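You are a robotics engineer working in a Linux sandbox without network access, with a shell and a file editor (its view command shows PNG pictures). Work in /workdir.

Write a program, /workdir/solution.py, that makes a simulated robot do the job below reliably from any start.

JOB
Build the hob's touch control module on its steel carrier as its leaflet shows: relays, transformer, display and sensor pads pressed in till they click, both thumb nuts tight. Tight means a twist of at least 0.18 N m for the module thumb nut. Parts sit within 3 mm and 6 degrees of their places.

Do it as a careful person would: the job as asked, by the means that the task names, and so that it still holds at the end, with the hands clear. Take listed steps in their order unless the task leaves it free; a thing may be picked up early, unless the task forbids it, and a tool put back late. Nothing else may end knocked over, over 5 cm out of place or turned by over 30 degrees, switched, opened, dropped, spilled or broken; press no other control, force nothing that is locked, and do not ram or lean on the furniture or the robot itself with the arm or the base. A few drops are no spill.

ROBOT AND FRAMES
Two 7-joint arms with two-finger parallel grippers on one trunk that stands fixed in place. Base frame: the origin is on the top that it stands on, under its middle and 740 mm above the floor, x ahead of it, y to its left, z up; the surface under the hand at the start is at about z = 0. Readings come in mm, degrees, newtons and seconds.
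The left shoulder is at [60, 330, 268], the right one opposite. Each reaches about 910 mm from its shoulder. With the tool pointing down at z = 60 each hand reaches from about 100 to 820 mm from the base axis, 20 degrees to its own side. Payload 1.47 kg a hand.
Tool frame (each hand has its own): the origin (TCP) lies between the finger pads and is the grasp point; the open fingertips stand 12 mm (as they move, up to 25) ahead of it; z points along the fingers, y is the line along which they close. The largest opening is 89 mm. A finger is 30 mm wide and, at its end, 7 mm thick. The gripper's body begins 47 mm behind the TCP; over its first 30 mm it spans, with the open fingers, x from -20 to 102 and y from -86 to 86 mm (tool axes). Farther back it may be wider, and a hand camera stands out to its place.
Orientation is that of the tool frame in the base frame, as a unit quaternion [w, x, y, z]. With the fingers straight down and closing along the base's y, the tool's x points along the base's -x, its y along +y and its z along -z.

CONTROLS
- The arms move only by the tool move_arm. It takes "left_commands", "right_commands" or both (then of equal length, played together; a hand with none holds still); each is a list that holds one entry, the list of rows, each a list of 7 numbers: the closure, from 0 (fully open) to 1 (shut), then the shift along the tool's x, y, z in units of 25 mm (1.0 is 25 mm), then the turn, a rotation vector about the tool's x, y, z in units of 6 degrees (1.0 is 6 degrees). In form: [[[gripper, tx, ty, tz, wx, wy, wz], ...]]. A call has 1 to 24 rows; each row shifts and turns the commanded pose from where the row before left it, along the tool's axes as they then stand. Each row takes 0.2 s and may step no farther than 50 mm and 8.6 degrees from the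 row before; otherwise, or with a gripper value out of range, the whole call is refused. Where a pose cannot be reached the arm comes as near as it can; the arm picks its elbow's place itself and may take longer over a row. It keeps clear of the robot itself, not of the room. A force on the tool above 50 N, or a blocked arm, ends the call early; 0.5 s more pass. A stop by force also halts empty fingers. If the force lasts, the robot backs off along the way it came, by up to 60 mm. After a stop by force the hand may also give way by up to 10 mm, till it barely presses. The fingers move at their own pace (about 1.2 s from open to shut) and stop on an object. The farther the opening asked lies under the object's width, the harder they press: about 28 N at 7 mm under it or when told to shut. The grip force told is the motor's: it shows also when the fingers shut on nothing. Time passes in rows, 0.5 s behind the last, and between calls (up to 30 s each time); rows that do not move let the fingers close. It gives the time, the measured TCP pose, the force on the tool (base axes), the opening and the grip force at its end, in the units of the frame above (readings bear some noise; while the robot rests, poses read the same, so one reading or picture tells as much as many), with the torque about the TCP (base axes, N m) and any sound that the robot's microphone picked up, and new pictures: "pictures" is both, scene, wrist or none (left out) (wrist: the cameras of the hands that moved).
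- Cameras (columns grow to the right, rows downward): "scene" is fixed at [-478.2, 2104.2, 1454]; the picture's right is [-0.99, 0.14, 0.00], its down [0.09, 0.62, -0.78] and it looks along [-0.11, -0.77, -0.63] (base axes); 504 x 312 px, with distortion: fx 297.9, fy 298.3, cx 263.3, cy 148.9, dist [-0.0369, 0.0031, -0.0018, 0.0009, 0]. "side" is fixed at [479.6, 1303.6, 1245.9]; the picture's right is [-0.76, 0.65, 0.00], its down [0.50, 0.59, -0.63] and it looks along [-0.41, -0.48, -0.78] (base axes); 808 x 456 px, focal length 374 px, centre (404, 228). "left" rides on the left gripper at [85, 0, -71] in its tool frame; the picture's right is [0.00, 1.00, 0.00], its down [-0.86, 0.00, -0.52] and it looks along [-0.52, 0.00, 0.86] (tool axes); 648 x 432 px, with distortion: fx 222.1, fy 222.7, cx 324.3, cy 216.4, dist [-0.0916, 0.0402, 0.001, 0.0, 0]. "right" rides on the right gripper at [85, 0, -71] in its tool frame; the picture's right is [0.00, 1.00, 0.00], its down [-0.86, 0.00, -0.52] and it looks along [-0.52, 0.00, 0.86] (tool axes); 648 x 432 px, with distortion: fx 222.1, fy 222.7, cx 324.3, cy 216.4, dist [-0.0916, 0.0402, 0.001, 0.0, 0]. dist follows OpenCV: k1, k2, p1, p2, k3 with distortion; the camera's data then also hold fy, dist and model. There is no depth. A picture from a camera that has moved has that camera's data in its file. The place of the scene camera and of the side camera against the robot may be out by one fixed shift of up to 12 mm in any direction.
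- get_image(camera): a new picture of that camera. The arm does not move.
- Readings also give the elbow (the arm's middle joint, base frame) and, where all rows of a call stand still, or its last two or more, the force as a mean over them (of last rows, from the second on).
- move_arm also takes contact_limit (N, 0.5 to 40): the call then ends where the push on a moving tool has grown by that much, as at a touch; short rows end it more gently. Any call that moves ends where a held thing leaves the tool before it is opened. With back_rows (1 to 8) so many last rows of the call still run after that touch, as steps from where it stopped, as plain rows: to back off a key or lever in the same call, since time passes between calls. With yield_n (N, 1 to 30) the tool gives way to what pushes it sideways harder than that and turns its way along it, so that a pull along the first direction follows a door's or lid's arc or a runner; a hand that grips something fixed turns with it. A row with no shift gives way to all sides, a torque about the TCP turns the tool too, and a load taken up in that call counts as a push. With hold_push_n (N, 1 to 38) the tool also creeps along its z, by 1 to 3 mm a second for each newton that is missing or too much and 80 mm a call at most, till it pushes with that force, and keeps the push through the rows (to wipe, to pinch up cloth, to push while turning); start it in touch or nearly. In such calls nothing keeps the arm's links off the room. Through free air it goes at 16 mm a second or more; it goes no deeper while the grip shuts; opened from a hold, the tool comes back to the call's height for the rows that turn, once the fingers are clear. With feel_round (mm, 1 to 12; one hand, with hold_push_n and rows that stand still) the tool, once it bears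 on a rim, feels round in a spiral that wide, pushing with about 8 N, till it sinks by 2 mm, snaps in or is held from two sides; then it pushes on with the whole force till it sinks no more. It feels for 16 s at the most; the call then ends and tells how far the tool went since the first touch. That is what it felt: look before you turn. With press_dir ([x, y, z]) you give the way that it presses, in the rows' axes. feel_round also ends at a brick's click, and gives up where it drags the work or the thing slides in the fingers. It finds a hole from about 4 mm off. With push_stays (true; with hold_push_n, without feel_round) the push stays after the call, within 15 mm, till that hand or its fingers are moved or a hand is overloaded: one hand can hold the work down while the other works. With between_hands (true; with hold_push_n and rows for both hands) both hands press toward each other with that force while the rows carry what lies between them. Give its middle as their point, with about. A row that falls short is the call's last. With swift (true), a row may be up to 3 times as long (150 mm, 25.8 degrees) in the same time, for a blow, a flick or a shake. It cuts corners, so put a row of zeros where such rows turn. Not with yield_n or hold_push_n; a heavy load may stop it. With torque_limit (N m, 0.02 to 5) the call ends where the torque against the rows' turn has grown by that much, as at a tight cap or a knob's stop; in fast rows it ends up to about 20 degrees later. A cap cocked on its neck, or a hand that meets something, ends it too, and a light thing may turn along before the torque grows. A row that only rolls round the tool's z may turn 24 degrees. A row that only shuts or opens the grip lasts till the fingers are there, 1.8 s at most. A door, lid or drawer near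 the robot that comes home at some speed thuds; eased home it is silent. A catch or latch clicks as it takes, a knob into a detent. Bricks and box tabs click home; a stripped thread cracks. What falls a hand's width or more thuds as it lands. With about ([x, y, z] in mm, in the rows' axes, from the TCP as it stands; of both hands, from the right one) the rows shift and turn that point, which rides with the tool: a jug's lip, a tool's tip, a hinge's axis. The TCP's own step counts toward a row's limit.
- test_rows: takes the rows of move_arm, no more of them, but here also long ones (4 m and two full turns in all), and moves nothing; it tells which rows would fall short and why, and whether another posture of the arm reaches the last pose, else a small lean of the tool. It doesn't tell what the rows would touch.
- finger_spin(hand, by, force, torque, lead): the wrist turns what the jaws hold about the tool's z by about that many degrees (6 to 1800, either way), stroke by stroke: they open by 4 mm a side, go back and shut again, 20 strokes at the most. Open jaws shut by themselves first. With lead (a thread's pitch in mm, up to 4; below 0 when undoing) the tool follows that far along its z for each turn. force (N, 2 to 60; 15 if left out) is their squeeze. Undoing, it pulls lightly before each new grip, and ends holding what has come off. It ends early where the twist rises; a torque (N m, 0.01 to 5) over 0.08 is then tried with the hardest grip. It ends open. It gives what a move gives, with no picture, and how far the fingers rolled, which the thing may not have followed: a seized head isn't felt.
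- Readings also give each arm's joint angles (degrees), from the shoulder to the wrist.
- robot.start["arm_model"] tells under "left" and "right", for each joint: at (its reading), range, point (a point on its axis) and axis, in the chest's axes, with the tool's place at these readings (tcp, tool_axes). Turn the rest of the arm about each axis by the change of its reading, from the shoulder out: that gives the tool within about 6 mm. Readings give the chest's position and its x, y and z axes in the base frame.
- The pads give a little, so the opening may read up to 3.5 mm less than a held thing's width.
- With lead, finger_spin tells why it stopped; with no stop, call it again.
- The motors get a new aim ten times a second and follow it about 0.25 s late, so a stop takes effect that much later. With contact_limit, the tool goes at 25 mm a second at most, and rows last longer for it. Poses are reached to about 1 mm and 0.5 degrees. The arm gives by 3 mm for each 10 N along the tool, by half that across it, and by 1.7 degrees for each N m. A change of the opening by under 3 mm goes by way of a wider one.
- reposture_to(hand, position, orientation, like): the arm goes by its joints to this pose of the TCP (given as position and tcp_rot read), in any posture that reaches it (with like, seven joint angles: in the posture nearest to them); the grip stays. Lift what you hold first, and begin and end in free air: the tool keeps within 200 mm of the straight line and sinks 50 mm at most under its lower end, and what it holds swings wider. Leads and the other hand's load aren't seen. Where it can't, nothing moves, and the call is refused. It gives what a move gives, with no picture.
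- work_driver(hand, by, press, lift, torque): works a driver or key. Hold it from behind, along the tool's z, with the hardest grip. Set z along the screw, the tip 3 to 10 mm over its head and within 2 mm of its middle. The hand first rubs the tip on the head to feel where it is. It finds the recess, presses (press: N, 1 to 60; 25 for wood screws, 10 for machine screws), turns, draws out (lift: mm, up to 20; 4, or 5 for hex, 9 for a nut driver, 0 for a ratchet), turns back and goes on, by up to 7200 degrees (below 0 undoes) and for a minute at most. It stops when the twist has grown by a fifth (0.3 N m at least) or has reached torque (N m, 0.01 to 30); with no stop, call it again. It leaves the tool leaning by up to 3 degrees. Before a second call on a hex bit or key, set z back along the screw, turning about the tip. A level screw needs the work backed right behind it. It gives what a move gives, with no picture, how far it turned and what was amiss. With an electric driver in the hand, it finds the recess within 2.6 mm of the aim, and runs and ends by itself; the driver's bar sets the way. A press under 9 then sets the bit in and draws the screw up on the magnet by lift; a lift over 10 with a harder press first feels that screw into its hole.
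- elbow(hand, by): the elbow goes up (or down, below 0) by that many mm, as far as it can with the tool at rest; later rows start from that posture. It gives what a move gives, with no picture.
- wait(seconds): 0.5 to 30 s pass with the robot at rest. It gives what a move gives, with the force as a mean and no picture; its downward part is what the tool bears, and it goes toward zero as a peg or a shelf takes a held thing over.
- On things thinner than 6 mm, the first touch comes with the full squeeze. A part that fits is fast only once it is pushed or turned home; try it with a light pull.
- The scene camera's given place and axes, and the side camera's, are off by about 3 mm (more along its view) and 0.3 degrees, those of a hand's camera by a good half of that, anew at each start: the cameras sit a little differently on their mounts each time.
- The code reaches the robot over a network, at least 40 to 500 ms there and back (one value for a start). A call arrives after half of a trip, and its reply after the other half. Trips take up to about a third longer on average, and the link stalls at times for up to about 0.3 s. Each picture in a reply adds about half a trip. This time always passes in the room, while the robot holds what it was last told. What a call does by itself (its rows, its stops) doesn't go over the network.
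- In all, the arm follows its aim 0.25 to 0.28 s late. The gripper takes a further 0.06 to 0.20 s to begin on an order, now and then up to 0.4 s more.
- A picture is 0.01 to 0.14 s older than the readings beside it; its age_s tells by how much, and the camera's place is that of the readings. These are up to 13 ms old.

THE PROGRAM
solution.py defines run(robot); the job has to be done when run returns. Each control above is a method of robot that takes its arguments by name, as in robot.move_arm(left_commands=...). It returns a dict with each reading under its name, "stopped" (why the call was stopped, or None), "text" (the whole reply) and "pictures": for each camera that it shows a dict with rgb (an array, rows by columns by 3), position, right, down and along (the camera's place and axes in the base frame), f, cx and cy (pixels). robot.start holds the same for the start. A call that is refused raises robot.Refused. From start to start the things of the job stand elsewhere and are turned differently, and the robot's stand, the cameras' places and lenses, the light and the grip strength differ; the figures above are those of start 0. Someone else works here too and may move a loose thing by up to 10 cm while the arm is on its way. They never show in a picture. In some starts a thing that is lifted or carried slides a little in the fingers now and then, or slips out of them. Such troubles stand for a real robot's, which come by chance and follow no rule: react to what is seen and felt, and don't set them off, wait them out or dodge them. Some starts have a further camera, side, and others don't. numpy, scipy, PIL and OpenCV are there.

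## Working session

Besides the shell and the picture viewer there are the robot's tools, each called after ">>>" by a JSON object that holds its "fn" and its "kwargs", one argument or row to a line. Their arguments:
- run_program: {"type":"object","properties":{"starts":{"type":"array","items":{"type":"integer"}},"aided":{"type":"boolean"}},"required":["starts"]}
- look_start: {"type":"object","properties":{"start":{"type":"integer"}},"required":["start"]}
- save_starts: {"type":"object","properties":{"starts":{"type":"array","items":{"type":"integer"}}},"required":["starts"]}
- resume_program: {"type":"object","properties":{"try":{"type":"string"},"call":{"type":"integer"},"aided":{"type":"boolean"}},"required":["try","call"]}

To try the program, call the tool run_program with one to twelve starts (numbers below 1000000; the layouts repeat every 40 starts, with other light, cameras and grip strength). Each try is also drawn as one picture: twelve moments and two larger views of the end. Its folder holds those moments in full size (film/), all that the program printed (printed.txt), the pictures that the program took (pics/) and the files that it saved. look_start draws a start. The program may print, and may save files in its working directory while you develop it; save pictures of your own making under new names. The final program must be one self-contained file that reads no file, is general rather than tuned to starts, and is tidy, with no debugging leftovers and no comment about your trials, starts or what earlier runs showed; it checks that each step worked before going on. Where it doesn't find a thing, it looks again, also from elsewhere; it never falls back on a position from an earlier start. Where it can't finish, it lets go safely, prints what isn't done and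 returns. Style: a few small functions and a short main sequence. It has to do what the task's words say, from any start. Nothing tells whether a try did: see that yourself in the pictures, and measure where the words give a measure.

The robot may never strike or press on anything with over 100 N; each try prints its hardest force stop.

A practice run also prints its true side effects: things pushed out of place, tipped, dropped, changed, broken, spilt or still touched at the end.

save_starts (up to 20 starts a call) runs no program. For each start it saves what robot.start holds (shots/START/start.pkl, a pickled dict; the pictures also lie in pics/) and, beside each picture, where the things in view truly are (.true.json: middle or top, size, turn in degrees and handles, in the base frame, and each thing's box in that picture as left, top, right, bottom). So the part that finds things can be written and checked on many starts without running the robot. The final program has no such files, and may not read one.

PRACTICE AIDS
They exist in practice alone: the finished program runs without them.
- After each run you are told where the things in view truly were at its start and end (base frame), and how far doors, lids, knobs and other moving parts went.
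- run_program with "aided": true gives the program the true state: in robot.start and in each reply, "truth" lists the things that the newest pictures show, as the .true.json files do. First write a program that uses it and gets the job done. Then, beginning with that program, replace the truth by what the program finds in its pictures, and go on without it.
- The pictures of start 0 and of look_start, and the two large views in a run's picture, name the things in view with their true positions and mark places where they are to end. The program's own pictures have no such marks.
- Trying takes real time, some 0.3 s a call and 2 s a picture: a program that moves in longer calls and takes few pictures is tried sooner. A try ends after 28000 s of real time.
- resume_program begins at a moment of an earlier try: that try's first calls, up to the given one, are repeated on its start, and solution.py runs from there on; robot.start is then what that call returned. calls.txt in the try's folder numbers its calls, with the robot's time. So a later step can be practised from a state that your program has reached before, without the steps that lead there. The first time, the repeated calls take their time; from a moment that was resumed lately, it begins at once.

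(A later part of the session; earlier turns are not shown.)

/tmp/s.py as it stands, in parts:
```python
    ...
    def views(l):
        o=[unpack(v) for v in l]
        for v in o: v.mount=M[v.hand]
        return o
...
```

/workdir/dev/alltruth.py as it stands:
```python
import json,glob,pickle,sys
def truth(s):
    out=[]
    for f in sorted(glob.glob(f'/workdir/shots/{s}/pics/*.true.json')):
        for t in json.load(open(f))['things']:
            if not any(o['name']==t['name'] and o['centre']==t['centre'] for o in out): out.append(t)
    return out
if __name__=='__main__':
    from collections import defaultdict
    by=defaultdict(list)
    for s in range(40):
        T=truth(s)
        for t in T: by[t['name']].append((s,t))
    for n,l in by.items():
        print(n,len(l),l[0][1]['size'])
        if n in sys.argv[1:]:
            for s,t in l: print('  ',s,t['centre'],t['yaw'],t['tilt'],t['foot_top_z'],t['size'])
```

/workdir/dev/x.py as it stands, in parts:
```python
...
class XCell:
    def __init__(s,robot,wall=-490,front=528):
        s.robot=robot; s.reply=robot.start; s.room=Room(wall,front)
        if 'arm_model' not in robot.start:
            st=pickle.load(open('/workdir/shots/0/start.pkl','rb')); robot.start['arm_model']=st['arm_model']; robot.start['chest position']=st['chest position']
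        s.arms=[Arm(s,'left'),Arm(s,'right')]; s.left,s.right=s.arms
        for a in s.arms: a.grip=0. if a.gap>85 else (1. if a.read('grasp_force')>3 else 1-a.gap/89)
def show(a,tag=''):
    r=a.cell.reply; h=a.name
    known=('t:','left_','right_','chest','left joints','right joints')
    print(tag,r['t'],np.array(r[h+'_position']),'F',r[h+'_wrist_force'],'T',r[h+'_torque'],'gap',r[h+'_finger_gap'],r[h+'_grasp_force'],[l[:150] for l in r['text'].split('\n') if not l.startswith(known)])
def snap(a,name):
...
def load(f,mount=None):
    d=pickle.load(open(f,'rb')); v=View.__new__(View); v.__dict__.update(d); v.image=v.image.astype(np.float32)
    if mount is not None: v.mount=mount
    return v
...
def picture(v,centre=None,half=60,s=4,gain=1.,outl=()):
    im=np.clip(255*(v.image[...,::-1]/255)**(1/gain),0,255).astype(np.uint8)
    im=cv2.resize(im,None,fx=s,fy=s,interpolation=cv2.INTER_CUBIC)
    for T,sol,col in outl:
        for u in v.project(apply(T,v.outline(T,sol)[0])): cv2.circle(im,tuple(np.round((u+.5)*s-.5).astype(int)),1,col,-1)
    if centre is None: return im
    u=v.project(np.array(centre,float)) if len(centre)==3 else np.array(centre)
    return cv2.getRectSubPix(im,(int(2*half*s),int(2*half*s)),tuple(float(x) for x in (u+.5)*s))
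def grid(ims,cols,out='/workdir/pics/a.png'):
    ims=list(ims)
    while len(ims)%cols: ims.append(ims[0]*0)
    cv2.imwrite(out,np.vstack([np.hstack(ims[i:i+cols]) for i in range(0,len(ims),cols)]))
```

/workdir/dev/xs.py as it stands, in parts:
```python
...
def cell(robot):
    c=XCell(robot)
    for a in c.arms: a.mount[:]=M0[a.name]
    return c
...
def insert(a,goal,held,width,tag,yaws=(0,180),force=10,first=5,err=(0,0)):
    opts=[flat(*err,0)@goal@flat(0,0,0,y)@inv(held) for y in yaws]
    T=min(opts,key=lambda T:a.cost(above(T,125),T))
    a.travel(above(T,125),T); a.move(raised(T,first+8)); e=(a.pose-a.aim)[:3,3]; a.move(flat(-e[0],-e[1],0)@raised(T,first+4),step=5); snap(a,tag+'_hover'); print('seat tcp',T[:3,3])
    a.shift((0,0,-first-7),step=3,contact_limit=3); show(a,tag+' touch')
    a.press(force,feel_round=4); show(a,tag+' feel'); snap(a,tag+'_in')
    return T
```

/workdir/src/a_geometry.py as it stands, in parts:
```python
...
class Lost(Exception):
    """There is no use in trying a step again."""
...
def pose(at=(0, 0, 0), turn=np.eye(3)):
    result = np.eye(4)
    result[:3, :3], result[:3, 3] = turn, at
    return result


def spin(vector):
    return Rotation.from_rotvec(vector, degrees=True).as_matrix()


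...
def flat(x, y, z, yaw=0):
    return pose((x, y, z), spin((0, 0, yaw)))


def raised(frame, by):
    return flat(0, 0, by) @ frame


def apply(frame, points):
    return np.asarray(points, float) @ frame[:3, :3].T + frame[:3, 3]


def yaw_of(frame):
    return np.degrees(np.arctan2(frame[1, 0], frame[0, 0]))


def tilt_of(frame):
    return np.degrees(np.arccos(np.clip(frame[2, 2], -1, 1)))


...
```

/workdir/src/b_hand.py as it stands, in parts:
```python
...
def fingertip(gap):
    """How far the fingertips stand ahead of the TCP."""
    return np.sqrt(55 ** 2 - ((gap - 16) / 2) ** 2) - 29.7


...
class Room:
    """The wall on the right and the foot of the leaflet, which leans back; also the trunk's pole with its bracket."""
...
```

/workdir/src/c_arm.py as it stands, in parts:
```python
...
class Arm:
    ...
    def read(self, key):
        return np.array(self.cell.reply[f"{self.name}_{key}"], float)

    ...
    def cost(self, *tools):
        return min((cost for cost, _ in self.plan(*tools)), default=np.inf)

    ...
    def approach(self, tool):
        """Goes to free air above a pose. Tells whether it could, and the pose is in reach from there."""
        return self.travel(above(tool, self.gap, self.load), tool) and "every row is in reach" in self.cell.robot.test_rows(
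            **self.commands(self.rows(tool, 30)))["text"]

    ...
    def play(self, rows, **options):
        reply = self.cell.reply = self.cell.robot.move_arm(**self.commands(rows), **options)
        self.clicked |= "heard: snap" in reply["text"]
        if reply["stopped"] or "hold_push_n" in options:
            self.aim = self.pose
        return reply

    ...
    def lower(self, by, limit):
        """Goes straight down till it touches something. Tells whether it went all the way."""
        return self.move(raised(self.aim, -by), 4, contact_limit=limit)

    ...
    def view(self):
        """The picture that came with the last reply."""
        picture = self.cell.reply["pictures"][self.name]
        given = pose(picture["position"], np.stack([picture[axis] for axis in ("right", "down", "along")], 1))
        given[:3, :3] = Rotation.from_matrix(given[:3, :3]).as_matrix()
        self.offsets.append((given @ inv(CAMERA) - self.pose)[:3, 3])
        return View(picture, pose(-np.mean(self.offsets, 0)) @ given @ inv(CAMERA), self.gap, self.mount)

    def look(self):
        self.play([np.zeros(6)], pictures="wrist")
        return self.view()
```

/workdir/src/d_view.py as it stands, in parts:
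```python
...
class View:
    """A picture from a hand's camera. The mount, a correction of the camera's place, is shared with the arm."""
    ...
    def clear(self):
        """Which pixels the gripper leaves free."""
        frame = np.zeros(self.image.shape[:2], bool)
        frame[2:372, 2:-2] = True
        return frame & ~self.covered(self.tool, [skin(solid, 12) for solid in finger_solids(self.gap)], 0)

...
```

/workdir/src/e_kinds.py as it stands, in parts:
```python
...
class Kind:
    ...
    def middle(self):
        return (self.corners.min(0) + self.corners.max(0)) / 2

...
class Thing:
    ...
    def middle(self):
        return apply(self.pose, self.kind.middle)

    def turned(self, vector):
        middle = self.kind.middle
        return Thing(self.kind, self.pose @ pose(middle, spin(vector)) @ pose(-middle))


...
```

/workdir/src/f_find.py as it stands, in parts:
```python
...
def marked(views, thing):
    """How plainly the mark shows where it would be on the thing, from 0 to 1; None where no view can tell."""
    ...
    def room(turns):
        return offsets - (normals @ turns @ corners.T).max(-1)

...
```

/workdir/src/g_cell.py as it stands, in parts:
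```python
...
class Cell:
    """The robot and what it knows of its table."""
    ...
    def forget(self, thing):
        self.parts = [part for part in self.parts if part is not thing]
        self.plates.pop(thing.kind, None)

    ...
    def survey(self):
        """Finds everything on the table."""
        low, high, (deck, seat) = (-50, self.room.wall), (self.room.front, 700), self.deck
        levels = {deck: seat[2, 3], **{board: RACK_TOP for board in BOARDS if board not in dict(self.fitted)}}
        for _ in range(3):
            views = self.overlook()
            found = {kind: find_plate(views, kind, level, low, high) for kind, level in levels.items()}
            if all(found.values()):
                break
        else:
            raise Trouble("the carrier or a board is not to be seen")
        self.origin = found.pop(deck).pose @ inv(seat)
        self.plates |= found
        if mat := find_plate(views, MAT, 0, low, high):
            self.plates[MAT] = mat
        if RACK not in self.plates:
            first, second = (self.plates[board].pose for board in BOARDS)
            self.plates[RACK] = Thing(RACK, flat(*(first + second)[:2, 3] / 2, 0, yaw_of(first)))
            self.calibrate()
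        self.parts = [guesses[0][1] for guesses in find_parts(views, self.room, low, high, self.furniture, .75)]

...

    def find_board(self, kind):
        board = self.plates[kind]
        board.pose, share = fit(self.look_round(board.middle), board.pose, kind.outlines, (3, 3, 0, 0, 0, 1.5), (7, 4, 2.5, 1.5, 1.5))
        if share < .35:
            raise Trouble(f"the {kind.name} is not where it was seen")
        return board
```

```bash
cd /workdir; python - <<'E'
def sub(f,a,b,n=1):
    s=open(f).read(); assert a in s,(f,a); open(f,'w').write(s.replace(a,b,n))
f='src/h_grip.py'
sub(f,'def seat_poses(cell, kind, seat, grip):','def seat_poses(cell, kind, seat, grip, width):')
sub(f,'clearance, width = Clearance(cell, None), kind.widths[round(yaw_of(grip) / 30 - 6) * 30 % 360]','clearance = Clearance(cell, None)')
sub(f,'''            seating[key] = min((extra + arm.cost(raised(tool, 60), tool) for extra, tool in seat_poses(cell, kind, seat, grip)),
                               default=np.inf)''','''            seating[key] = min((extra + arm.cost(raised(tool, 60), tool)
                                for extra, tool in seat_poses(cell, kind, seat, grip, width)), default=np.inf)''')
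sub('src/i_build.py','seat_poses(cell, kind, seat, grip)]','seat_poses(cell, kind, seat, grip, round(arm.gap))]')
E
cat > dev/hooks.py <<'E'
# ================= DEV HOOKS (not part of the final program)
import pickle, time, os, traceback, json, functools
np.set_printoptions(precision=1, suppress=True, linewidth=200)
_log = open('log.txt', 'w', buffering=1); _S = dict(n=0, t=0, truth={}, cell=None, depth=0, views=[], t0=time.time())
def LOG(*a): print(f"{_S['n']:4d} {_S['t']:6.1f}", ' ' * _S['depth'], *a, file=_log)
def desc(T): return np.r_[T[:3, 3], tilt_of(T), yaw_of(T)].round(1)
def _near(kind, p):
    T = [t for t in _S['truth'].get('things', []) if kind is None or kind.name.split()[-1] in t['name']]
    if not T: return 'no truth'
    t = min(T, key=lambda t: norm(np.subtract(t['centre'], p)))
    return f"TRUE {t['name']} {t['centre']} tilt {t['tilt']} yaw {t['yaw']} off {norm(np.subtract(t['centre'], p)[:2]):.1f}"
def _fmt(x):
    if isinstance(x, Thing): return f"{x.kind.name} {x.middle.round(1)} tilt {tilt_of(x.pose):.0f} yaw {yaw_of(x.pose):.1f} | {_near(None if x.kind.name == 'something' else x.kind, x.middle)}"
    if isinstance(x, Kind): return x.name
    if isinstance(x, Arm): return x.name
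    if isinstance(x, (Cell, View)): return ''
    if isinstance(x, np.ndarray): return str(desc(x) if x.shape == (4, 4) else x.round(1))
    if isinstance(x, (tuple, list)): return '(' + ', '.join(_fmt(y) for y in x[:4]) + ')' if x and not isinstance(x[0], View) else f'{len(x)} views'
    return f'{x:.2f}' if isinstance(x, float) else str(x)
class _Proxy:
    def __init__(s, r): s.r = r; s.start = r.start; s.Refused = r.Refused
    def __getattr__(s, name):
        def call(**k):
            try: r = getattr(s.r, name)(**k)
            except s.r.Refused as e: _S['n'] += 1; LOG('refused', name, str(e)[:110]); raise
            _S['n'] += 1; _S['t'] = r.get('t', _S['t'])
            if r.get('pictures') and 'truth' in r: _S['truth']['things'] = r['truth']
            h = k.get('hand') or ('left' if 'left_commands' in k else 'right')
            if name == 'test_rows':
                if 'every row is in reach' not in r['text']: LOG('test_rows', r['text'][:200])
                return r
            extra = [l[:130] for l in r['text'].split('\n') if not l.startswith(('t:', 'left_', 'right_', 'chest', 'left joints', 'right joints'))]
            opts = {a: b for a, b in k.items() if a in ('contact_limit', 'hold_push_n', 'feel_round', 'by', 'yield_n')}
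            if extra or 'hold_push_n' in k: LOG('.', name, h, opts, r[h + '_position'], 'F', r[h + '_wrist_force'], 'T', r[h + '_torque'], 'gap', r[h + '_finger_gap'], extra)
            return r
        return call
def _wrap(owner, name, enter=False, show=True):
    f = getattr(owner, name) if owner else globals()[name]
    @functools.wraps(f)
    def g(*a, **k):
        if enter: LOG('>', name, *map(_fmt, a))
        _S['depth'] += 1; c0 = time.process_time()
        try: r = f(*a, **k)
        except (Trouble, Lost) as e: _S['depth'] -= 1; LOG('!', name, e); raise
        _S['depth'] -= 1
        if show: LOG('<', name, _fmt(r), f'cpu {time.process_time() - c0:.1f}')
        return r
    setattr(owner, name, g) if owner else globals().__setitem__(name, g)
for _n in ('install', 'take', 'set_down', 'stand_in_the_open', 'push_home', 'tighten'): _wrap(None, _n, True)
for _n in ('sharpen', 'line_up', 'take_for_seat', 'find_plate'): _wrap(None, _n)
for _n in ('examine',): _wrap(Cell, _n, True)
_wrap(Cell, 'find_board')
_fit = fit
def fit(views, frame, solids, *a, **k):
    r = _fit(views, frame, solids, *a, **k); who = traceback.extract_stack(limit=2)[0].name
    if who not in ('sharpen', 'find_plate', '<listcomp>'):
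        LOG('fit', who, 'views', [v.id for v in views], desc(r[0]), 'moved', (r[0] - frame)[:3, 3].round(2).tolist(), f'{yaw_of(r[0] @ inv(frame)):.1f} share {r[1]:.2f}')
    return r
_check_hold = check_hold
def check_hold(arm, view):
    LOG('held', _fmt(Thing(arm.held.kind, view.tool @ arm.held.pose)), 'gap', arm.gap); return _check_hold(arm, view)
_let_go = let_go
def let_go(arm):
    r = _let_go(arm); arm.look(); LOG('let_go', _fmt(r)); return r
_view = Arm.view
def _v(self):
    v = _view(self); v.id = _S['n']
    pickle.dump(dict(id=v.id, hand=self.name, tool=v.tool, gap=v.gap, mount=self.mount.copy(), matrix=v.matrix, distortion=v.distortion, truth=self.cell.reply.get('truth'),
                     held=self.held and (self.held.kind.name, self.held.pose), origin=getattr(self.cell, 'origin', None), fitted=len(getattr(self.cell, 'fitted', ()))), _vf); _vf.flush()
    return v
_vf = open('views.pk', 'wb'); Arm.view = _v
_survey = Cell.survey
def _sv(self):
    LOG('> survey'); _S['depth'] += 1
    try: _survey(self)
    finally: _S['depth'] -= 1
    LOG('< survey', self.room, desc(self.origin), [a.mount.round(2).tolist() for a in self.arms], [(p.kind.name, *p.middle.round().astype(int).tolist()) for p in self.parts])
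Cell.survey = _sv
_way = Cell.which_way_up
def _w(self, part, views):
    r = _way(self, part, views); LOG('marks', [None if (m := marked(views, part.turned(t))) is None else round(float(m), 2) for t in part.kind.twins], 'views', [v.id for v in views]); return r
Cell.which_way_up = _w
KINDS = {k.name: k for k in list(globals().values()) if isinstance(k, Kind)}
_care = install_with_care
def install_with_care(cell, kind, seat):
    _care(cell, kind, seat); step = len(cell.fitted) - 1
    LOG('=== DONE', step, kind.name, f"real {time.time() - _S['t0']:.0f} cpu {time.process_time():.0f}")
    pickle.dump(dict(n=_S['n'], room=(cell.room.wall, cell.room.front), origin=cell.origin, fitted=[(k.name, s) for k, s in cell.fitted], start=_S['start'],
                     plates=[(p.kind.name, p.pose) for p in cell.plates.values()], parts=[(p.kind.name, p.pose) for p in cell.parts if p.kind.name in KINDS],
                     arms=[(a.mount, a.offsets, a.grip) for a in cell.arms]), open(f'state{step}.pk', 'wb'))
    if step == _CFG.get('stop'): raise Lost('dev stop')
_CFG = json.load(open('/workdir/dev/cfg.json')); _run = run; _init = Cell.__init__
def _resume(self, robot):
    d = pickle.load(open(_CFG['state'], 'rb')); robot.start.update(d['start']); _S['n'] = d['n']
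    self.robot, self.reply = robot, robot.start; self.arms = [Arm(self, n) for n in ('left', 'right')]; self.room = Room(*d['room'])
    self.fixtures = [Thing(POLE, pose()), *(Thing(COLUMN, pose(arm.chain.base)) for arm in self.arms)]; self.leans = cycle((20, 5, 30))
    self.origin, self.fitted = d['origin'], [(KINDS[k], s) for k, s in d['fitted']]
    self.plates = {KINDS[k]: Thing(KINDS[k], p) for k, p in d['plates']}; self.parts = [Thing(KINDS[k], p) for k, p in d['parts']]
    for a, (m, o, g) in zip(self.arms, d['arms']): a.mount[:] = m; a.offsets = o; a.grip = g
    global install_with_care
    todo, skip = install_with_care, [len(self.fitted) - 1]
    def install_with_care(*a):
        skip[0] -= 1
        if skip[0] < 0: todo(*a)
def run(robot):
    robot = _Proxy(robot)
    if _CFG.get('state'): Cell.__init__ = _resume; _S['start'] = pickle.load(open(_CFG['state'], 'rb'))['start']
    else: _S['start'] = {k: robot.start[k] for k in ('arm_model', 'chest position')}
    try: _run(robot)
    except Exception: traceback.print_exc(file=_log); raise
    finally: LOG('END', f"real {time.time() - _S['t0']:.0f} cpu {time.process_time():.0f}")
E
echo '{"stop":2}' > dev/cfg.json; python dev/build.py dev
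cat > /tmp/plan.py <<'E'
"""offline check of the planners on the true layouts"""
import sys; sys.path.insert(0,'/workdir/dev')
from x import *
from alltruth import truth
class R:
    Refused=Exception
def kind_of(t):
    return next((k for k in (RELAY,TRANSFORMER,SPACER,NUT,DISPLAY,PAD,CARRIER,POWER_BOARD,TOUCH_BOARD,MAT) if k.name in t['name']),None)
def make(s):
    r=R(); r.start=pickle.load(open(f'/workdir/shots/{s}/start.pkl','rb')); c=Cell(r)
    for t in truth(s):
        k=kind_of(t)
        if k is None: continue
        x,y,z=t['centre']
        if k is CARRIER: c.origin=flat(x,y,0,t['yaw'])
        elif k in BOARDS: c.plates[k]=Thing(k,flat(x,y,24,t['yaw']))
        elif k is MAT: c.plates[k]=Thing(k,flat(x,y,0,t['yaw']))
        else:
            turn=spin((0,0,t['yaw']))@spin((0,t['tilt'],0) if k is not DISPLAY else (t['tilt'],0,0)); low=((k.corners-k.middle)@turn.T)[:,2].min()
            lvl=9 if t['foot_top_z'][0]>5 else 0
            c.parts.append(Thing(k,pose((x,y,lvl-low),turn)@pose(-k.middle)))
    return c
got=[]
def take(cell,arm,part,grip,width): got.append((arm,grip,width)); arm.held=Thing(part.kind,inv(grip)); return True
def set_down(cell,arm,tool):
    th=Thing(arm.held.kind,tool@arm.held.pose); got.append(tool); arm.held=None; return th
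import x; x.take=take; x.set_down=set_down; Arm.approach=lambda s,t:True
for s in map(int,sys.argv[1:]):
    c=make(s); seats={k:[] for k,_,_ in STEPS}
    for i,(k,xx,z) in enumerate(STEPS):
        t0=time.time()
        P=[c.plates[k]] if k in c.plates else sorted([p for p in c.parts if p.kind is k],key=lambda p:tilt_of(p.pose))
        if P:
            p=P[0]; got.clear(); a=tilt_of(p.pose)<4 and take_for_seat(c,p,flat(xx,0,z))
            if not a:
                m=k not in BOARDS and stand_in_the_open(c,p)
                if m:
                    arm,g,w=got[0]; T=p.pose@g; held=apply(inv(g),(0,0,np.mean(k.waist)))
                    print(s,k.name,p.middle.round(),'tilt',round(tilt_of(p.pose)),arm.name,'lean',round(180-tilt_of(T)),'off/depth',held[0].round(),(fingertip(w)-held[2]).round(1),'-> lean',round(180-tilt_of(got[1])),m.middle.round(),'tilt',round(tilt_of(m.pose)),f'{time.time()-t0:.1f}s')
                else: print(s,k.name,p.middle.round(),round(tilt_of(p.pose)),'seat',(c.origin@flat(xx,0,z))[:2,3].round(),'NO WAY',f'{time.time()-t0:.1f}s')
            for arm in c.arms: arm.held=None
            c.forget(p)
        c.fitted.append((k,flat(xx,0,z)))
E
time python /tmp/plan.py 0 2 36 28
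```

```text
1542 lines
0 relay [223. -17.   8.] tilt 90 left lean 0 off/depth 0.0 2.5 -> lean 68 [ 410. -313.   15.] tilt 22 1.3s
0 transformer [308. -40.  24.] tilt 10 left lean 0 off/depth 0.0 6.0 -> lean 10 [310.   7.  12.] tilt 0 1.5s
0 thumb nut [457. -91.   8.] tilt 12 right lean 0 off/depth -0.0 6.0 -> lean 12 [ 410. -173.    7.] tilt 0 1.6s
2 relay [ 315. -214.    8.] tilt 90 right lean 12 off/depth -5.0 2.5 -> lean 68 [ 250. -497.   11.] tilt 10 1.4s
2 thumb nut [ 457. -315.    8.] tilt 12 right lean 0 off/depth -0.0 6.0 -> lean 12 [ 370. -237.    7.] tilt 0 2.4s
2 sensor pad [ 345. -510.   11.] tilt 136 right lean 10 off/depth -10.0 6.0 -> lean 56 [ 370. -337.    8.] tilt 90 2.4s
36 relay [80. 88. 10.] tilt 0 right lean 12 off/depth -0.0 6.0 -> lean 12 [270. -73.  10.] tilt 0 1.5s
36 relay [444. -12.   8.] tilt 90 right lean 6 off/depth -5.0 4.0 -> lean 68 [ 310. -193.   12.] tilt 16 1.9s
36 relay [ 204. -110.    8.] tilt 90 left lean 6 off/depth -5.0 4.0 -> lean 68 [ 210. -173.   12.] tilt 16 1.6s
36 thumb nut [  69. -253.    7.] tilt 0 left lean 6 off/depth -10.0 6.0 -> lean 6 [390. -53.   7.] tilt 0 3.5s
36 display [ 471. -248.    9.] 90 seat [300. 126.] NO WAY 0.3s
36 sensor pad [ 307. -301.    8.] tilt 90 left lean 6 off/depth -10.0 4.0 -> lean 68 [170. -13.   9.] tilt 16 1.9s
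28 relay [ 497. -176.   10.] tilt 0 right lean 12 off/depth -0.0 6.0 -> lean 12 [270.   3.  10.] tilt 0 1.5s
28 thumb nut [ 187. -268.    7.] tilt 180 left lean 0 off/depth -5.0 4.0 -> lean 68 [270. 222.  15.] tilt 112 2.6s
28 sensor pad [ 464. -312.    8.] tilt 90 right lean 6 off/depth -10.0 4.0 -> lean 68 [ 270. -437.    9.] tilt 16 2.3s
28 sensor pad [ 247. -117.    8.] tilt 93 left lean 12 off/depth -10.0 2.5 -> lean 68 [ 350. -137.    9.] tilt 13 2.0s
real	1m23.493s
user	1m22.216s
sys	0m0.918s
```

>>> {"fn": "run_program", "kwargs": {
  "starts": [1],
  "aided": true
}}

```text
start 1: the program ran to its end; ended at 1016 s after 479 calls; force stops 0; side effects: none; picture: runs/029_start1/film.png
truly, at the start (base frame, mm): module carrier middle [245.0, 217.0, 37.0], turned 10.0 degrees; brown power board middle [298.0, 441.0, 28.0], turned -89.0 degrees; green touch board middle [408.0, 442.0, 29.0], turned -89.0 degrees; white spacer middle [367.0, 43.0, 15.0], turned 16.0 degrees; white spacer middle [282.0, -292.0, 7.0], turned -180.0 degrees; blue relay middle [382.0, 105.0, 10.0], turned 91.0 degrees; blue relay middle [165.0, -215.0, 10.0], turned -146.0 degrees; blue relay middle [427.0, -162.0, 19.0], turned -107.0 degrees; blue relay middle [202.0, 67.0, 10.0], turned -131.0 degrees; small transformer middle [486.0, 200.0, 12.0], turned 144.0 degrees; digit display middle [307.0, 49.0, 7.0], turned 16.0 degrees; sensor pad middle [499.0, -184.0, 8.0], turned -161.0 degrees; sensor pad middle [380.0, -182.0, 17.0], turned -18.0 degrees; sensor pad middle [473.0, 119.0, 8.0], turned -122.0 degrees; module thumb nut middle [361.0, -49.0, 16.0], turned -47.0 degrees; module thumb nut middle [421.0, 36.0, 7.0], turned -114.0 degrees
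truly, at the end (base frame, mm): module carrier middle [245.0, 217.0, 37.0], turned 10.0 degrees; brown power board middle [245.0, 217.0, 28.0], turned 10.0 degrees; green touch board middle [408.0, 442.0, 29.0], turned -89.0 degrees; white spacer middle [367.0, 43.0, 15.0], turned 16.0 degrees; white spacer middle [282.0, -292.0, 7.0], turned -180.0 degrees; blue relay middle [327.0, 124.0, 10.0], turned 91.0 degrees; blue relay middle [165.0, -215.0, 10.0], turned -146.0 degrees; blue relay middle [172.0, 203.0, 37.0], turned 9.0 degrees; blue relay middle [201.0, 68.0, 10.0], turned -130.0 degrees; small transformer middle [486.0, 200.0, 12.0], turned 144.0 degrees; digit display middle [307.0, 49.0, 7.0], turned 16.0 degrees; module thumb nut middle [361.0, -49.0, 16.0], turned -47.0 degrees; module thumb nut middle [421.0, 36.0, 7.0], turned -114.0 degrees
Trying again: the relay is no longer where it was.
Trying again: the module is not where it was.
Trying again: the relay has shifted in the fingers.
Giving up: dev stop. Not fitted: relay, relay, relay, transformer, spacer, spacer, touch board, thumb nut, thumb nut, display, sensor pad, sensor pad, sensor pad
```

```bash
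cd /workdir; cut -c1-260 runs/029_start1/log.txt
```

```text
   2    2.5  > survey
  36   70.0   refused reposture_to it found no way there; nothing moved
  37   70.0   refused reposture_to it found no way there; nothing moved
  41   77.7   refused reposture_to it found no way there; nothing moved
  43   80.2   refused reposture_to it found no way there; nothing moved
  45   82.4   refused reposture_to it found no way there; nothing moved
  46   82.4   refused reposture_to it found no way there; nothing moved
  49   88.2   refused reposture_to it found no way there; nothing moved
  51   90.5   refused reposture_to it found no way there; nothing moved
  52   90.5   refused reposture_to it found no way there; nothing moved
  54   93.9   refused reposture_to it found no way there; nothing moved
  54   93.9   < find_plate carrier [244.4 217.3  37. ] tilt 0 yaw 9.9 | TRUE module carrier [245.0, 217.0, 37.0] tilt 0 yaw 10.0 off 0.7 cpu 1.9
  54   93.9   < find_plate power board [297.9 440.4  27.5] tilt 0 yaw -89.1 | TRUE brown power board [298.0, 441.0, 28.0] tilt 0 yaw -89.0 off 0.6 cpu 1.3
  54   93.9   < find_plate touch board [407.4 442.5  29. ] tilt 0 yaw -89.1 | TRUE green touch board [408.0, 442.0, 29.0] tilt 0 yaw -89.0 off 0.8 cpu 1.3
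  54   93.9   < find_plate mat [ 342.4 -149.7   10.5] tilt 0 yaw -93.0 | no truth cpu 1.3
  64  125.2   fit align views [58, 61, 64] [244.5 216.8   0.    0.    9.9] moved [0.1, -0.5, 0.0] 0.0 share 0.70
  80  161.6   fit align views [70, 74, 80] [244.7 216.7   0.    0.    9.9] moved [0.17, -0.1, 0.0] 0.0 share 0.71
  80  161.6  < survey Room(wall=np.float64(-483.0), front=np.float64(528.0)) [244.7 216.7   0.    0.    9.9] [[-0.09, -0.05, -1.53, 0.01, -0.1, -0.09], [-0.77, 0.71, 3.33, 0.08, 0.01, 0.03]] [('spacer', 270, 685, 12), ('display', 307, 49, 9), ('transformer', 4
  80  161.6  > install  power board [ 0.  0. 24.  0.  0.]
  93  203.5   fit align views [84, 90, 93] [244.6 216.7   0.    0.    9.9] moved [-0.09, 0.04, 0.0] -0.0 share 0.71
 105  233.6    fit find_board views [99, 102, 105] [298.  440.4  24.    0.  -89. ] moved [0.03, -0.07, 0.0] 0.1 share 0.85
 105  233.6   < find_board power board [298.  440.4  27.5] tilt 0 yaw -89.0 | TRUE brown power board [298.0, 441.0, 28.0] tilt 0 yaw -89.0 off 0.6 cpu 2.4
 105  233.6    > take  left power board [298.  440.4  27.5] tilt 0 yaw -89.0 | TRUE brown power board [298.0, 441.0, 28.0] tilt 0 yaw -89.0 off 0.6 [ -0.   0.  19. 180. 180.] 56
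 112  246.8     fit take views [112] [297.9 440.4  24.    0.  -88.9] moved [-0.08, 0.01, 0.0] 0.0 share 0.84
 115  253.2     fit take views [115] [298.5 440.5  23.8   0.1 -88.8] moved [-0.17, 0.18, 0.0] 0.1 share 0.69
 117  256.8    < take True cpu 0.4
 117  256.8   < take_for_seat left cpu 1.0
 122  265.6    held power board [244.8 216.9 108.4] tilt 0 yaw 9.9 | TRUE brown power board [245.0, 217.0, 108.0] tilt 0 yaw 10.0 off 0.2 gap 56.0
 122  265.6    fit check_hold views [122] [244.8 216.9 104.9   0.3   9.9] moved [-0.01, -0.01, 0.0] -0.0 share 0.71
 124  269.2    held power board [246.7 216.3  85.3] tilt 0 yaw 9.9 | TRUE brown power board [247.0, 216.0, 85.0] tilt 0 yaw 10.0 off 0.4 gap 56.0
 124  269.2    fit check_hold views [124] [246.7 216.2  81.8   0.3   9.9] moved [-0.02, -0.01, 0.0] -0.0 share 0.71
 128  274.8   < line_up ([ 244.6  216.8   42.8  179.8 -170.1], 50.00) cpu 0.4
 128  274.8   > push_home left [ 244.6  216.8   42.8  179.8 -170.1] 50.00
 129  276.6    . move_arm left {'contact_limit': 3} [243.9, 216.6, 89.6] F [0.1, 0.5, -0.2] T [0.0, 0.01, -0.03] gap 56.0 ["stopped in row 4 (left hand): the force on the tool changed by as much as was asked; the commanded pose now lies on the row's line"]
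 130  280.4    . move_arm left {'contact_limit': 5} [243.9, 217.2, 42.5] F [0.2, -0.4, -0.5] T [0.01, 0.0, -0.01] gap 56.0 ["stopped in row 14 (left hand): the force on the tool changed by as much as was asked; the commanded pose now lies on the row's lin"]
 130  280.4   < push_home True cpu 0.0
 134  287.3   let_go power board [243.8 217.1  27.2] tilt 0 yaw 9.8 | TRUE brown power board [244.0, 217.0, 28.0] tilt 0 yaw 10.0 off 0.2
 134  287.3  < install None cpu 6.6
 134  287.3  === DONE 1 power board real 370 cpu 35
 135  289.2  > install  relay [-75.   0.  27.   0.   0.]
 135  289.2   > examine  [382.5 104.2  10.8]
 148  316.1    < sharpen (relay [382.4 104.5  10. ] tilt 0 yaw 91.1 | TRUE blue relay [382.0, 105.0, 10.0] tilt 0 yaw 91.0 off 0.6, 0.73, 0.18) cpu 1.0
 158  339.5    marks [0.01, 0.05, 0.0, 0.04] views [140, 144, 148, 152, 157]
 158  339.5   < examine relay [382.4 104.5  10. ] tilt 0 yaw -88.9 | TRUE blue relay [327.0, 124.0, 10.0] tilt 0 yaw 91.0 off 58.7 cpu 5.5
 158  339.5    > take  right relay [382.4 104.5  10. ] tilt 0 yaw -88.9 | TRUE blue relay [327.0, 124.0, 10.0] tilt 0 yaw 91.0 off 58.7 [ -0.    0.   31.2 180.  180. ] 22
 167  359.8     fit take views [167] [381.  104.5   0.    0.  -89. ] moved [-1.39, -0.03, 0.0] -0.1 share 0.02
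 167  359.8    ! take the relay is no longer where it was
 167  359.8   ! take_for_seat the relay is no longer where it was
 167  359.8  ! install the relay is no longer where it was
 169  363.2  > survey
 205  433.4   refused reposture_to it found no way there; nothing moved
 207  436.1   refused reposture_to it found no way there; nothing moved
 208  436.1   refused reposture_to it found no way there; nothing moved
 210  443.4   refused reposture_to it found no way there; nothing moved
 210  443.4   < find_plate power board [248.5 201.1  27.5] tilt 0 yaw 19.3 | TRUE brown power board [244.0, 217.0, 28.0] tilt 0 yaw 10.0 off 16.5 cpu 1.5
 210  443.4   < find_plate touch board [408.1 442.3  29. ] tilt 0 yaw -89.0 | TRUE green touch board [408.0, 442.0, 29.0] tilt 0 yaw -89.0 off 0.3 cpu 1.1
 210  443.4   < find_plate mat [ 344.  -149.3   10.5] tilt 0 yaw -93.1 | no truth cpu 1.0
 210  443.4  < survey Room(wall=np.float64(-483.0), front=np.float64(528.0)) [248.5 201.1  -0.    0.   19.3] [[-0.09, -0.05, -1.53, 0.01, -0.1, -0.09], [-0.77, 0.71, 3.33, 0.08, 0.01, 0.03]] [('spacer', 272, 691, 9), ('display', 307, 50, 9), ('thumb nut', 481,
 210  443.4  > install  relay [-75.   0.  27.   0.   0.]
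 210  443.4   > examine  [202.1  66.7  10.7]
 223  488.5    < sharpen (relay [201.5  66.9  10. ] tilt 0 yaw 49.0 | TRUE blue relay [202.0, 67.0, 10.0] tilt 0 yaw -131.0 off 0.5, 0.69, 0.24) cpu 1.3
 232  506.6    marks [0.03, 1.0, 0.0, 0.0] views [214, 218, 222, 226, 231]
 232  506.6   < examine relay [201.5  66.9  10. ] tilt 0 yaw -131.0 | TRUE blue relay [202.0, 67.0, 10.0] tilt 0 yaw -131.0 off 0.5 cpu 5.2
 232  506.6    > take  right relay [201.5  66.9  10. ] tilt 0 yaw -131.0 | TRUE blue relay [202.0, 67.0, 10.0] tilt 0 yaw -131.0 off 0.5 [ -0.    0.   31.2 180.  180. ] 22
 237  516.7     fit take views [237] [ 201.5   67.1    0.     0.  -131.2] moved [0.01, 0.2, 0.0] -0.2 share 0.80
 244  527.9     fit take views [244] [ 201.1   67.4   -0.4    0.  -130.4] moved [-0.06, -0.09, 0.0] 0.6 share 0.61
 246  531.7    < take True cpu 0.2
 246  531.7   < take_for_seat right cpu 1.0
 250  540.1    held relay [178.2 176.7  70.7] tilt 0 yaw 19.3 | TRUE blue relay [178.0, 177.0, 71.0] tilt 0 yaw 19.0 off 0.3 gap 21.8
 250  540.1    fit check_hold views [250] [178.9 177.   60.7   0.1  19.3] moved [0.68, 0.22, 0.0] -0.0 share 0.64
 250  540.1    fit align views [250] [247.9 203.1  24.    0.   21. ] moved [-0.56, 2.0, 0.0] 1.7 share 0.36
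 252  543.6    held relay [177.  175.8  47.9] tilt 0 yaw 20.9 | TRUE blue relay [177.0, 176.0, 48.0] tilt 0 yaw 20.0 off 0.2 gap 21.8
 252  543.6    fit check_hold views [252] [177.7 176.   37.9   0.1  20.9] moved [0.65, 0.22, 0.0] -0.0 share 0.56
 252  543.6    fit align views [250, 252] [247.2 203.1  24.    0.   21.3] moved [-0.69, -0.04, 0.0] 0.3 share 0.31
 252  543.6   ! line_up the module is not where it was
 252  543.6  ! install the module is not where it was
 255  549.6  > set_down  right [201.   67.4  30.5 179.5  49. ]
 257  556.8   . move_arm right {'contact_limit': 2} [200.8, 67.6, 30.5] F [0.2, -0.5, 0.4] T [0.02, 0.01, -0.05] gap 21.8 ["stopped in row 5 (right hand): the force on the tool changed by as much as was asked; the commanded pose now lies on the row's lin"]
 261  563.3   let_go relay [200.7  67.8  10. ] tilt 0 yaw -130.3 | TRUE blue relay [201.0, 68.0, 10.0] tilt 0 yaw -131.0 off 0.4
 261  563.3  < set_down relay [200.7  67.8  10. ] tilt 0 yaw -130.3 | TRUE blue relay [201.0, 68.0, 10.0] tilt 0 yaw -131.0 off 0.4 cpu 0.0
 261  563.3  > survey
 299  640.0   refused reposture_to it found no way there; nothing moved
 301  642.3   refused reposture_to it found no way there; nothing moved
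 302  642.3   refused reposture_to it found no way there; nothing moved
 303  642.3   refused reposture_to it found no way there; nothing moved
 306  651.3   refused reposture_to it found no way there; nothing moved
 308  654.0   refused reposture_to it found no way there; nothing moved
 310  657.2   refused reposture_to it found no way there; nothing moved
 312  659.9   refused reposture_to it found no way there; nothing moved
 316  666.9   refused reposture_to it found no way there; nothing moved
 317  666.9   refused reposture_to it found no way there; nothing moved
 319  670.6   refused reposture_to it found no way there; nothing moved
 321  673.0   refused reposture_to it found no way there; nothing moved
 324  678.4   refused reposture_to it found no way there; nothing moved
 326  680.6   refused reposture_to it found no way there; nothing moved
 326  680.6   < find_plate power board [244.  216.6  27.5] tilt 0 yaw 9.8 | TRUE brown power board [244.0, 217.0, 28.0] tilt 0 yaw 10.0 off 0.4 cpu 1.7
 326  680.6   < find_plate touch board [408.1 442.2  29. ] tilt 0 yaw -89.0 | TRUE green touch board [408.0, 442.0, 29.0] tilt 0 yaw -89.0 off 0.2 cpu 1.3
 326  680.6   < find_plate mat [ 343.6 -149.3   10.5] tilt 0 yaw -92.9 | TRUE kit board with a blue mat [344.0, -149.0, 11.0] tilt 0 yaw -93.0 off 0.5 cpu 1.2
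 326  680.6  < survey Room(wall=np.float64(-483.0), front=np.float64(528.0)) [244.  216.6   0.    0.    9.8] [[-0.09, -0.05, -1.53, 0.01, -0.1, -0.09], [-0.77, 0.71, 3.33, 0.08, 0.01, 0.03]] [('display', 307, 49, 7), ('transformer', 486, 197, 9), ('thumb nut',
 326  680.6  > install  relay [-75.   0.  27.   0.   0.]
 326  680.6   > examine  [200.3  67.4  10.3]
 339  724.5    < sharpen (relay [200.8  67.7  10. ] tilt 0 yaw 49.7 | TRUE blue relay [201.0, 68.0, 10.0] tilt 0 yaw -131.0 off 0.4, 0.73, 0.26) cpu 1.3
 348  745.1    marks [0.15, 1.0, 0.0, 0.0] views [330, 334, 338, 343, 347]
 348  745.1   < examine relay [200.8  67.7  10. ] tilt 0 yaw -130.3 | TRUE blue relay [201.0, 68.0, 10.0] tilt 0 yaw -131.0 off 0.4 cpu 5.3
 348  745.1    > take  right relay [200.8  67.7  10. ] tilt 0 yaw -130.3 | TRUE blue relay [201.0, 68.0, 10.0] tilt 0 yaw -131.0 off 0.4 [ -0.    0.   31.2 180.  180. ] 22
 353  755.3     fit take views [353] [ 200.9   68.1    0.     0.  -130.2] moved [0.14, 0.4, 0.0] 0.1 share 0.80
 360  766.1     fit take views [360] [ 200.8   68.     0.1    0.1 -130.2] moved [-0.1, -0.13, 0.0] 0.0 share 0.60
 362  769.8    < take True cpu 0.2
 362  769.8   < take_for_seat right cpu 1.0
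 366  778.0    held relay [170.9 204.5  71. ] tilt 0 yaw 9.7 | TRUE blue relay [171.0, 204.0, 68.0] tilt 0 yaw 10.0 off 0.5 gap 21.8
 366  778.0    fit check_hold views [366] [169.5 204.2  61.    0.3   9.7] moved [-1.4, -0.26, 0.0] 0.0 share 0.54
 366  778.0    fit align views [366] [244.  217.2  24.    0.    9.8] moved [-0.01, 0.54, 0.0] 0.0 share 0.76
 368  781.6    held relay [170.8 204.5  47.7] tilt 0 yaw 9.7 | TRUE blue relay [171.0, 204.0, 45.0] tilt 0 yaw 10.0 off 0.5 gap 21.8
 368  781.6    fit check_hold views [368] [169.3 204.1  37.7   0.3   9.7] moved [-1.5, -0.29, 0.0] 0.0 share 0.71
 368  781.6   ! line_up the relay has shifted in the fingers
 368  781.6  ! install the relay has shifted in the fingers
 371  787.3  > set_down  right [200.5  67.8  32.4 179.9  49.9]
 373  794.2   . move_arm right {'contact_limit': 2} [200.8, 67.5, 35.2] F [-0.6, 0.4, 0.9] T [0.0, 0.04, -0.02] gap 21.8 ["stopped in row 4 (right hand): the force on the tool changed by as much as was asked; the commanded pose now lies on the row's lin"]
 377  800.4   let_go relay [201.1  67.7  12.8] tilt 0 yaw -130.0 | TRUE blue relay [201.0, 68.0, 10.0] tilt 0 yaw -130.0 off 0.4
 377  800.4  < set_down relay [201.1  67.7  12.8] tilt 0 yaw -130.0 | TRUE blue relay [201.0, 68.0, 10.0] tilt 0 yaw -130.0 off 0.4 cpu 0.0
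 377  800.4  > survey
 414  876.0   refused reposture_to it found no way there; nothing moved
 415  876.0   refused reposture_to it found no way there; nothing moved
 419  883.7   refused reposture_to it found no way there; nothing moved
 421  886.0   refused reposture_to it found no way there; nothing moved
 423  888.2   refused reposture_to it found no way there; nothing moved
 424  888.2   refused reposture_to it found no way there; nothing moved
 427  893.9   refused reposture_to it found no way there; nothing moved
 429  896.3   refused reposture_to it found no way there; nothing moved
 430  896.3   refused reposture_to it found no way there; nothing moved
 432  899.7   refused reposture_to it found no way there; nothing moved
 432  899.7   < find_plate power board [244.  216.6  27.5] tilt 0 yaw 9.8 | TRUE brown power board [244.0, 217.0, 28.0] tilt 0 yaw 10.0 off 0.4 cpu 1.8
 432  899.7   < find_plate touch board [408.2 442.2  29. ] tilt 0 yaw -89.0 | TRUE green touch board [408.0, 442.0, 29.0] tilt 0 yaw -89.0 off 0.3 cpu 1.2
 432  899.7   < find_plate mat [ 343.5 -149.2   10.5] tilt 0 yaw -92.9 | no truth cpu 1.3
 432  899.7  < survey Room(wall=np.float64(-483.0), front=np.float64(528.0)) [244.  216.6   0.    0.    9.8] [[-0.09, -0.05, -1.53, 0.01, -0.1, -0.09], [-0.77, 0.71, 3.33, 0.08, 0.01, 0.03]] [('spacer', 265, 683, 15), ('display', 307, 50, 9), ('transformer', 4
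 432  899.7  > install  relay [-75.   0.  27.   0.   0.]
 432  899.7   > examine  [ 427.6 -162.9   18.8]
 446  948.2    < sharpen (relay [ 426.9 -162.3   19. ] tilt 180 yaw 73.8 | TRUE blue relay [427.0, -162.0, 19.0] tilt 0 yaw -107.0 off 0.3, 0.62, 0.15) cpu 1.2
 451  962.8    marks [0.0, 0.0, 0.14, 1.0] views [437, 441, 445, 450]
 451  962.8   < examine relay [ 426.9 -162.3   19. ] tilt 0 yaw -106.2 | TRUE blue relay [427.0, -162.0, 19.0] tilt 0 yaw -107.0 off 0.3 cpu 6.7
 451  962.8    > take  right relay [ 426.9 -162.3   19. ] tilt 0 yaw -106.2 | TRUE blue relay [427.0, -162.0, 19.0] tilt 0 yaw -107.0 off 0.3 [ -0.    0.   31.2 180.  180. ] 22
 456  972.4     fit take views [456] [ 426.9 -162.8    9.     0.  -106.3] moved [-0.04, -0.51, 0.0] -0.1 share 0.80
 460  979.5     fit take views [460] [ 427.9 -163.5    9.1    0.1 -105.4] moved [-0.14, -0.53, 0.0] 0.8 share 0.58
 462  983.1    < take True cpu 0.2
 462  983.1   < take_for_seat right cpu 1.0
 466  989.8    held relay [169.8 204.5  71.7] tilt 0 yaw 9.8 | TRUE blue relay [169.0, 204.0, 72.0] tilt 0 yaw 9.0 off 0.9 gap 21.9
 466  989.8    fit check_hold views [466] [169.6 204.4  61.7   0.2   9.8] moved [-0.2, -0.03, 0.0] -0.0 share 0.82
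 466  989.8    fit align views [466] [244.  217.   24.    0.    9.8] moved [-0.01, 0.4, 0.0] 0.0 share 0.76
 468  993.3    held relay [169.8 205.4  49.6] tilt 0 yaw 9.8 | TRUE blue relay [169.0, 205.0, 50.0] tilt 0 yaw 9.0 off 0.9 gap 21.9
 468  993.3    fit check_hold views [468] [169.3 205.2  39.6   0.2   9.8] moved [-0.57, -0.14, 0.0] 0.0 share 0.84
 468  993.3    fit align views [466, 468] [243.9 217.1  24.    0.    9.8] moved [-0.11, 0.05, 0.0] -0.0 share 0.73
 470  996.3   < line_up ([ 169.8  204.2   57.1  179.8 -171.2], 4.00) cpu 0.4
 470  996.3   > push_home right [ 169.8  204.2   57.1  179.8 -171.2] 4.00
 471  997.9    . move_arm right {'contact_limit': 3} [169.4, 203.1, 60.8] F [-0.6, 0.3, 1.0] T [0.0, 0.0, 0.05] gap 21.9 ["stopped in row 3 (right hand): the force on the tool changed by as much as was asked; the commanded pose now lies on the row's lin"]
 472 1003.7    . move_arm right {'hold_push_n': 10, 'feel_round': 4} [172.1, 203.5, 57.1] F [-0.5, -0.6, 1.6] T [0.01, 0.06, 0.01] gap 21.9 ['the right tool went since the first touch: [2.8, -0.5, -3.6]', 'heard: snap', 'stopped in row 4 (right hand): it sank 
 472 1003.7   < push_home True cpu 0.0
 476 1009.7   let_go relay [172.3 203.6  37. ] tilt 0 yaw 9.9 | TRUE blue relay [172.0, 203.0, 37.0] tilt 0 yaw 9.0 off 0.6
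 476 1009.7  < install None cpu 8.2
 476 1009.7  === DONE 2 relay real 1266 cpu 127
 479 1016.0  END real 1270 cpu 127
```

```bash
cd /workdir; ls runs/029_start1/pics | head -12 | tr '\n' ' '; tail -3 runs/029_start1/calls.txt; cat > dev/ld.py <<'E'
from x import *
from PIL import Image
KINDS={k.name:k for k in list(globals().values()) if isinstance(k,Kind)}
class Run:
    def __init__(s,name):
        s.dir=glob.glob(f'/workdir/runs/*{name}')[-1]; s.meta={}
        with open(s.dir+'/views.pk','rb') as f:
            while True:
                try: d=pickle.load(f)
                except Exception: break
                s.meta[d['id']]=d
        s.files=sorted(f for f in glob.glob(s.dir+'/pics/*.png') if 'left' in f or 'right' in f)
        s.files=[f for f in s.files if not os.path.basename(f).startswith('000')]
        s.files.sort(key=lambda f:int(os.path.basename(f).split('_')[0]))
        s.file=dict(zip([i for i in s.meta if i>0],s.files))
        s.mount={d['hand']:d['mount'] for d in s.meta.values()}
    def __call__(s,i):
        d=s.meta[i]; v=View.__new__(View); v.__dict__.update(d); v.mount=s.mount[d['hand']]
        assert d['hand'] in s.file[i]
        v.image=np.array(Image.open(s.file[i]))[...,:3].astype(np.float32); return v
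    def between(s,a,b): return [s(i) for i in s.meta if a<=i<=b and i>0]
def held(v): return Thing(KINDS[v.held[0]],v.tool@v.held[1])
def true(v,name): return [(t['centre'],t['tilt'],t['yaw']) for t in v.truth if name in t['name']]
E
cat > /tmp/a.py <<'E'
import sys; sys.path.insert(0,'/workdir/dev')
from ld import *
r=Run('029_start1'); print(len(r.meta),len(r.files))
vs=r.between(170,210); print([(v.id,v.hand,v.eye.round()) for v in vs])
grid([cv2.resize(picture(v,s=1),None,fx=.75,fy=.75) for v in vs],3)
E
python /tmp/a.py
```

```text
000_left.json 000_left.png 000_right.json 000_right.png 000_scene.json 000_scene.png 000_side.json 000_side.png 007_left.json 007_left.png 011_left.json 011_left.png 439 1011.5 s move_arm
440 1013.8 s reposture_to
441 1016.0 s reposture_to
89 88
[(175, 'left', array([388., 378., 295.])), (178, 'left', array([160., 378., 294.])), (181, 'left', array([107., 245., 295.])), (184, 'left', array([351., 207., 294.])), (187, 'left', array([351.,  22., 294.])), (190, 'left', array([107.,  58., 295.])), (198, 'right', array([ 161., -177.,  290.])), (201, 'right', array([ 389., -177.,  290.])), (204, 'right', array([ 353., -349.,  290.]))]
```

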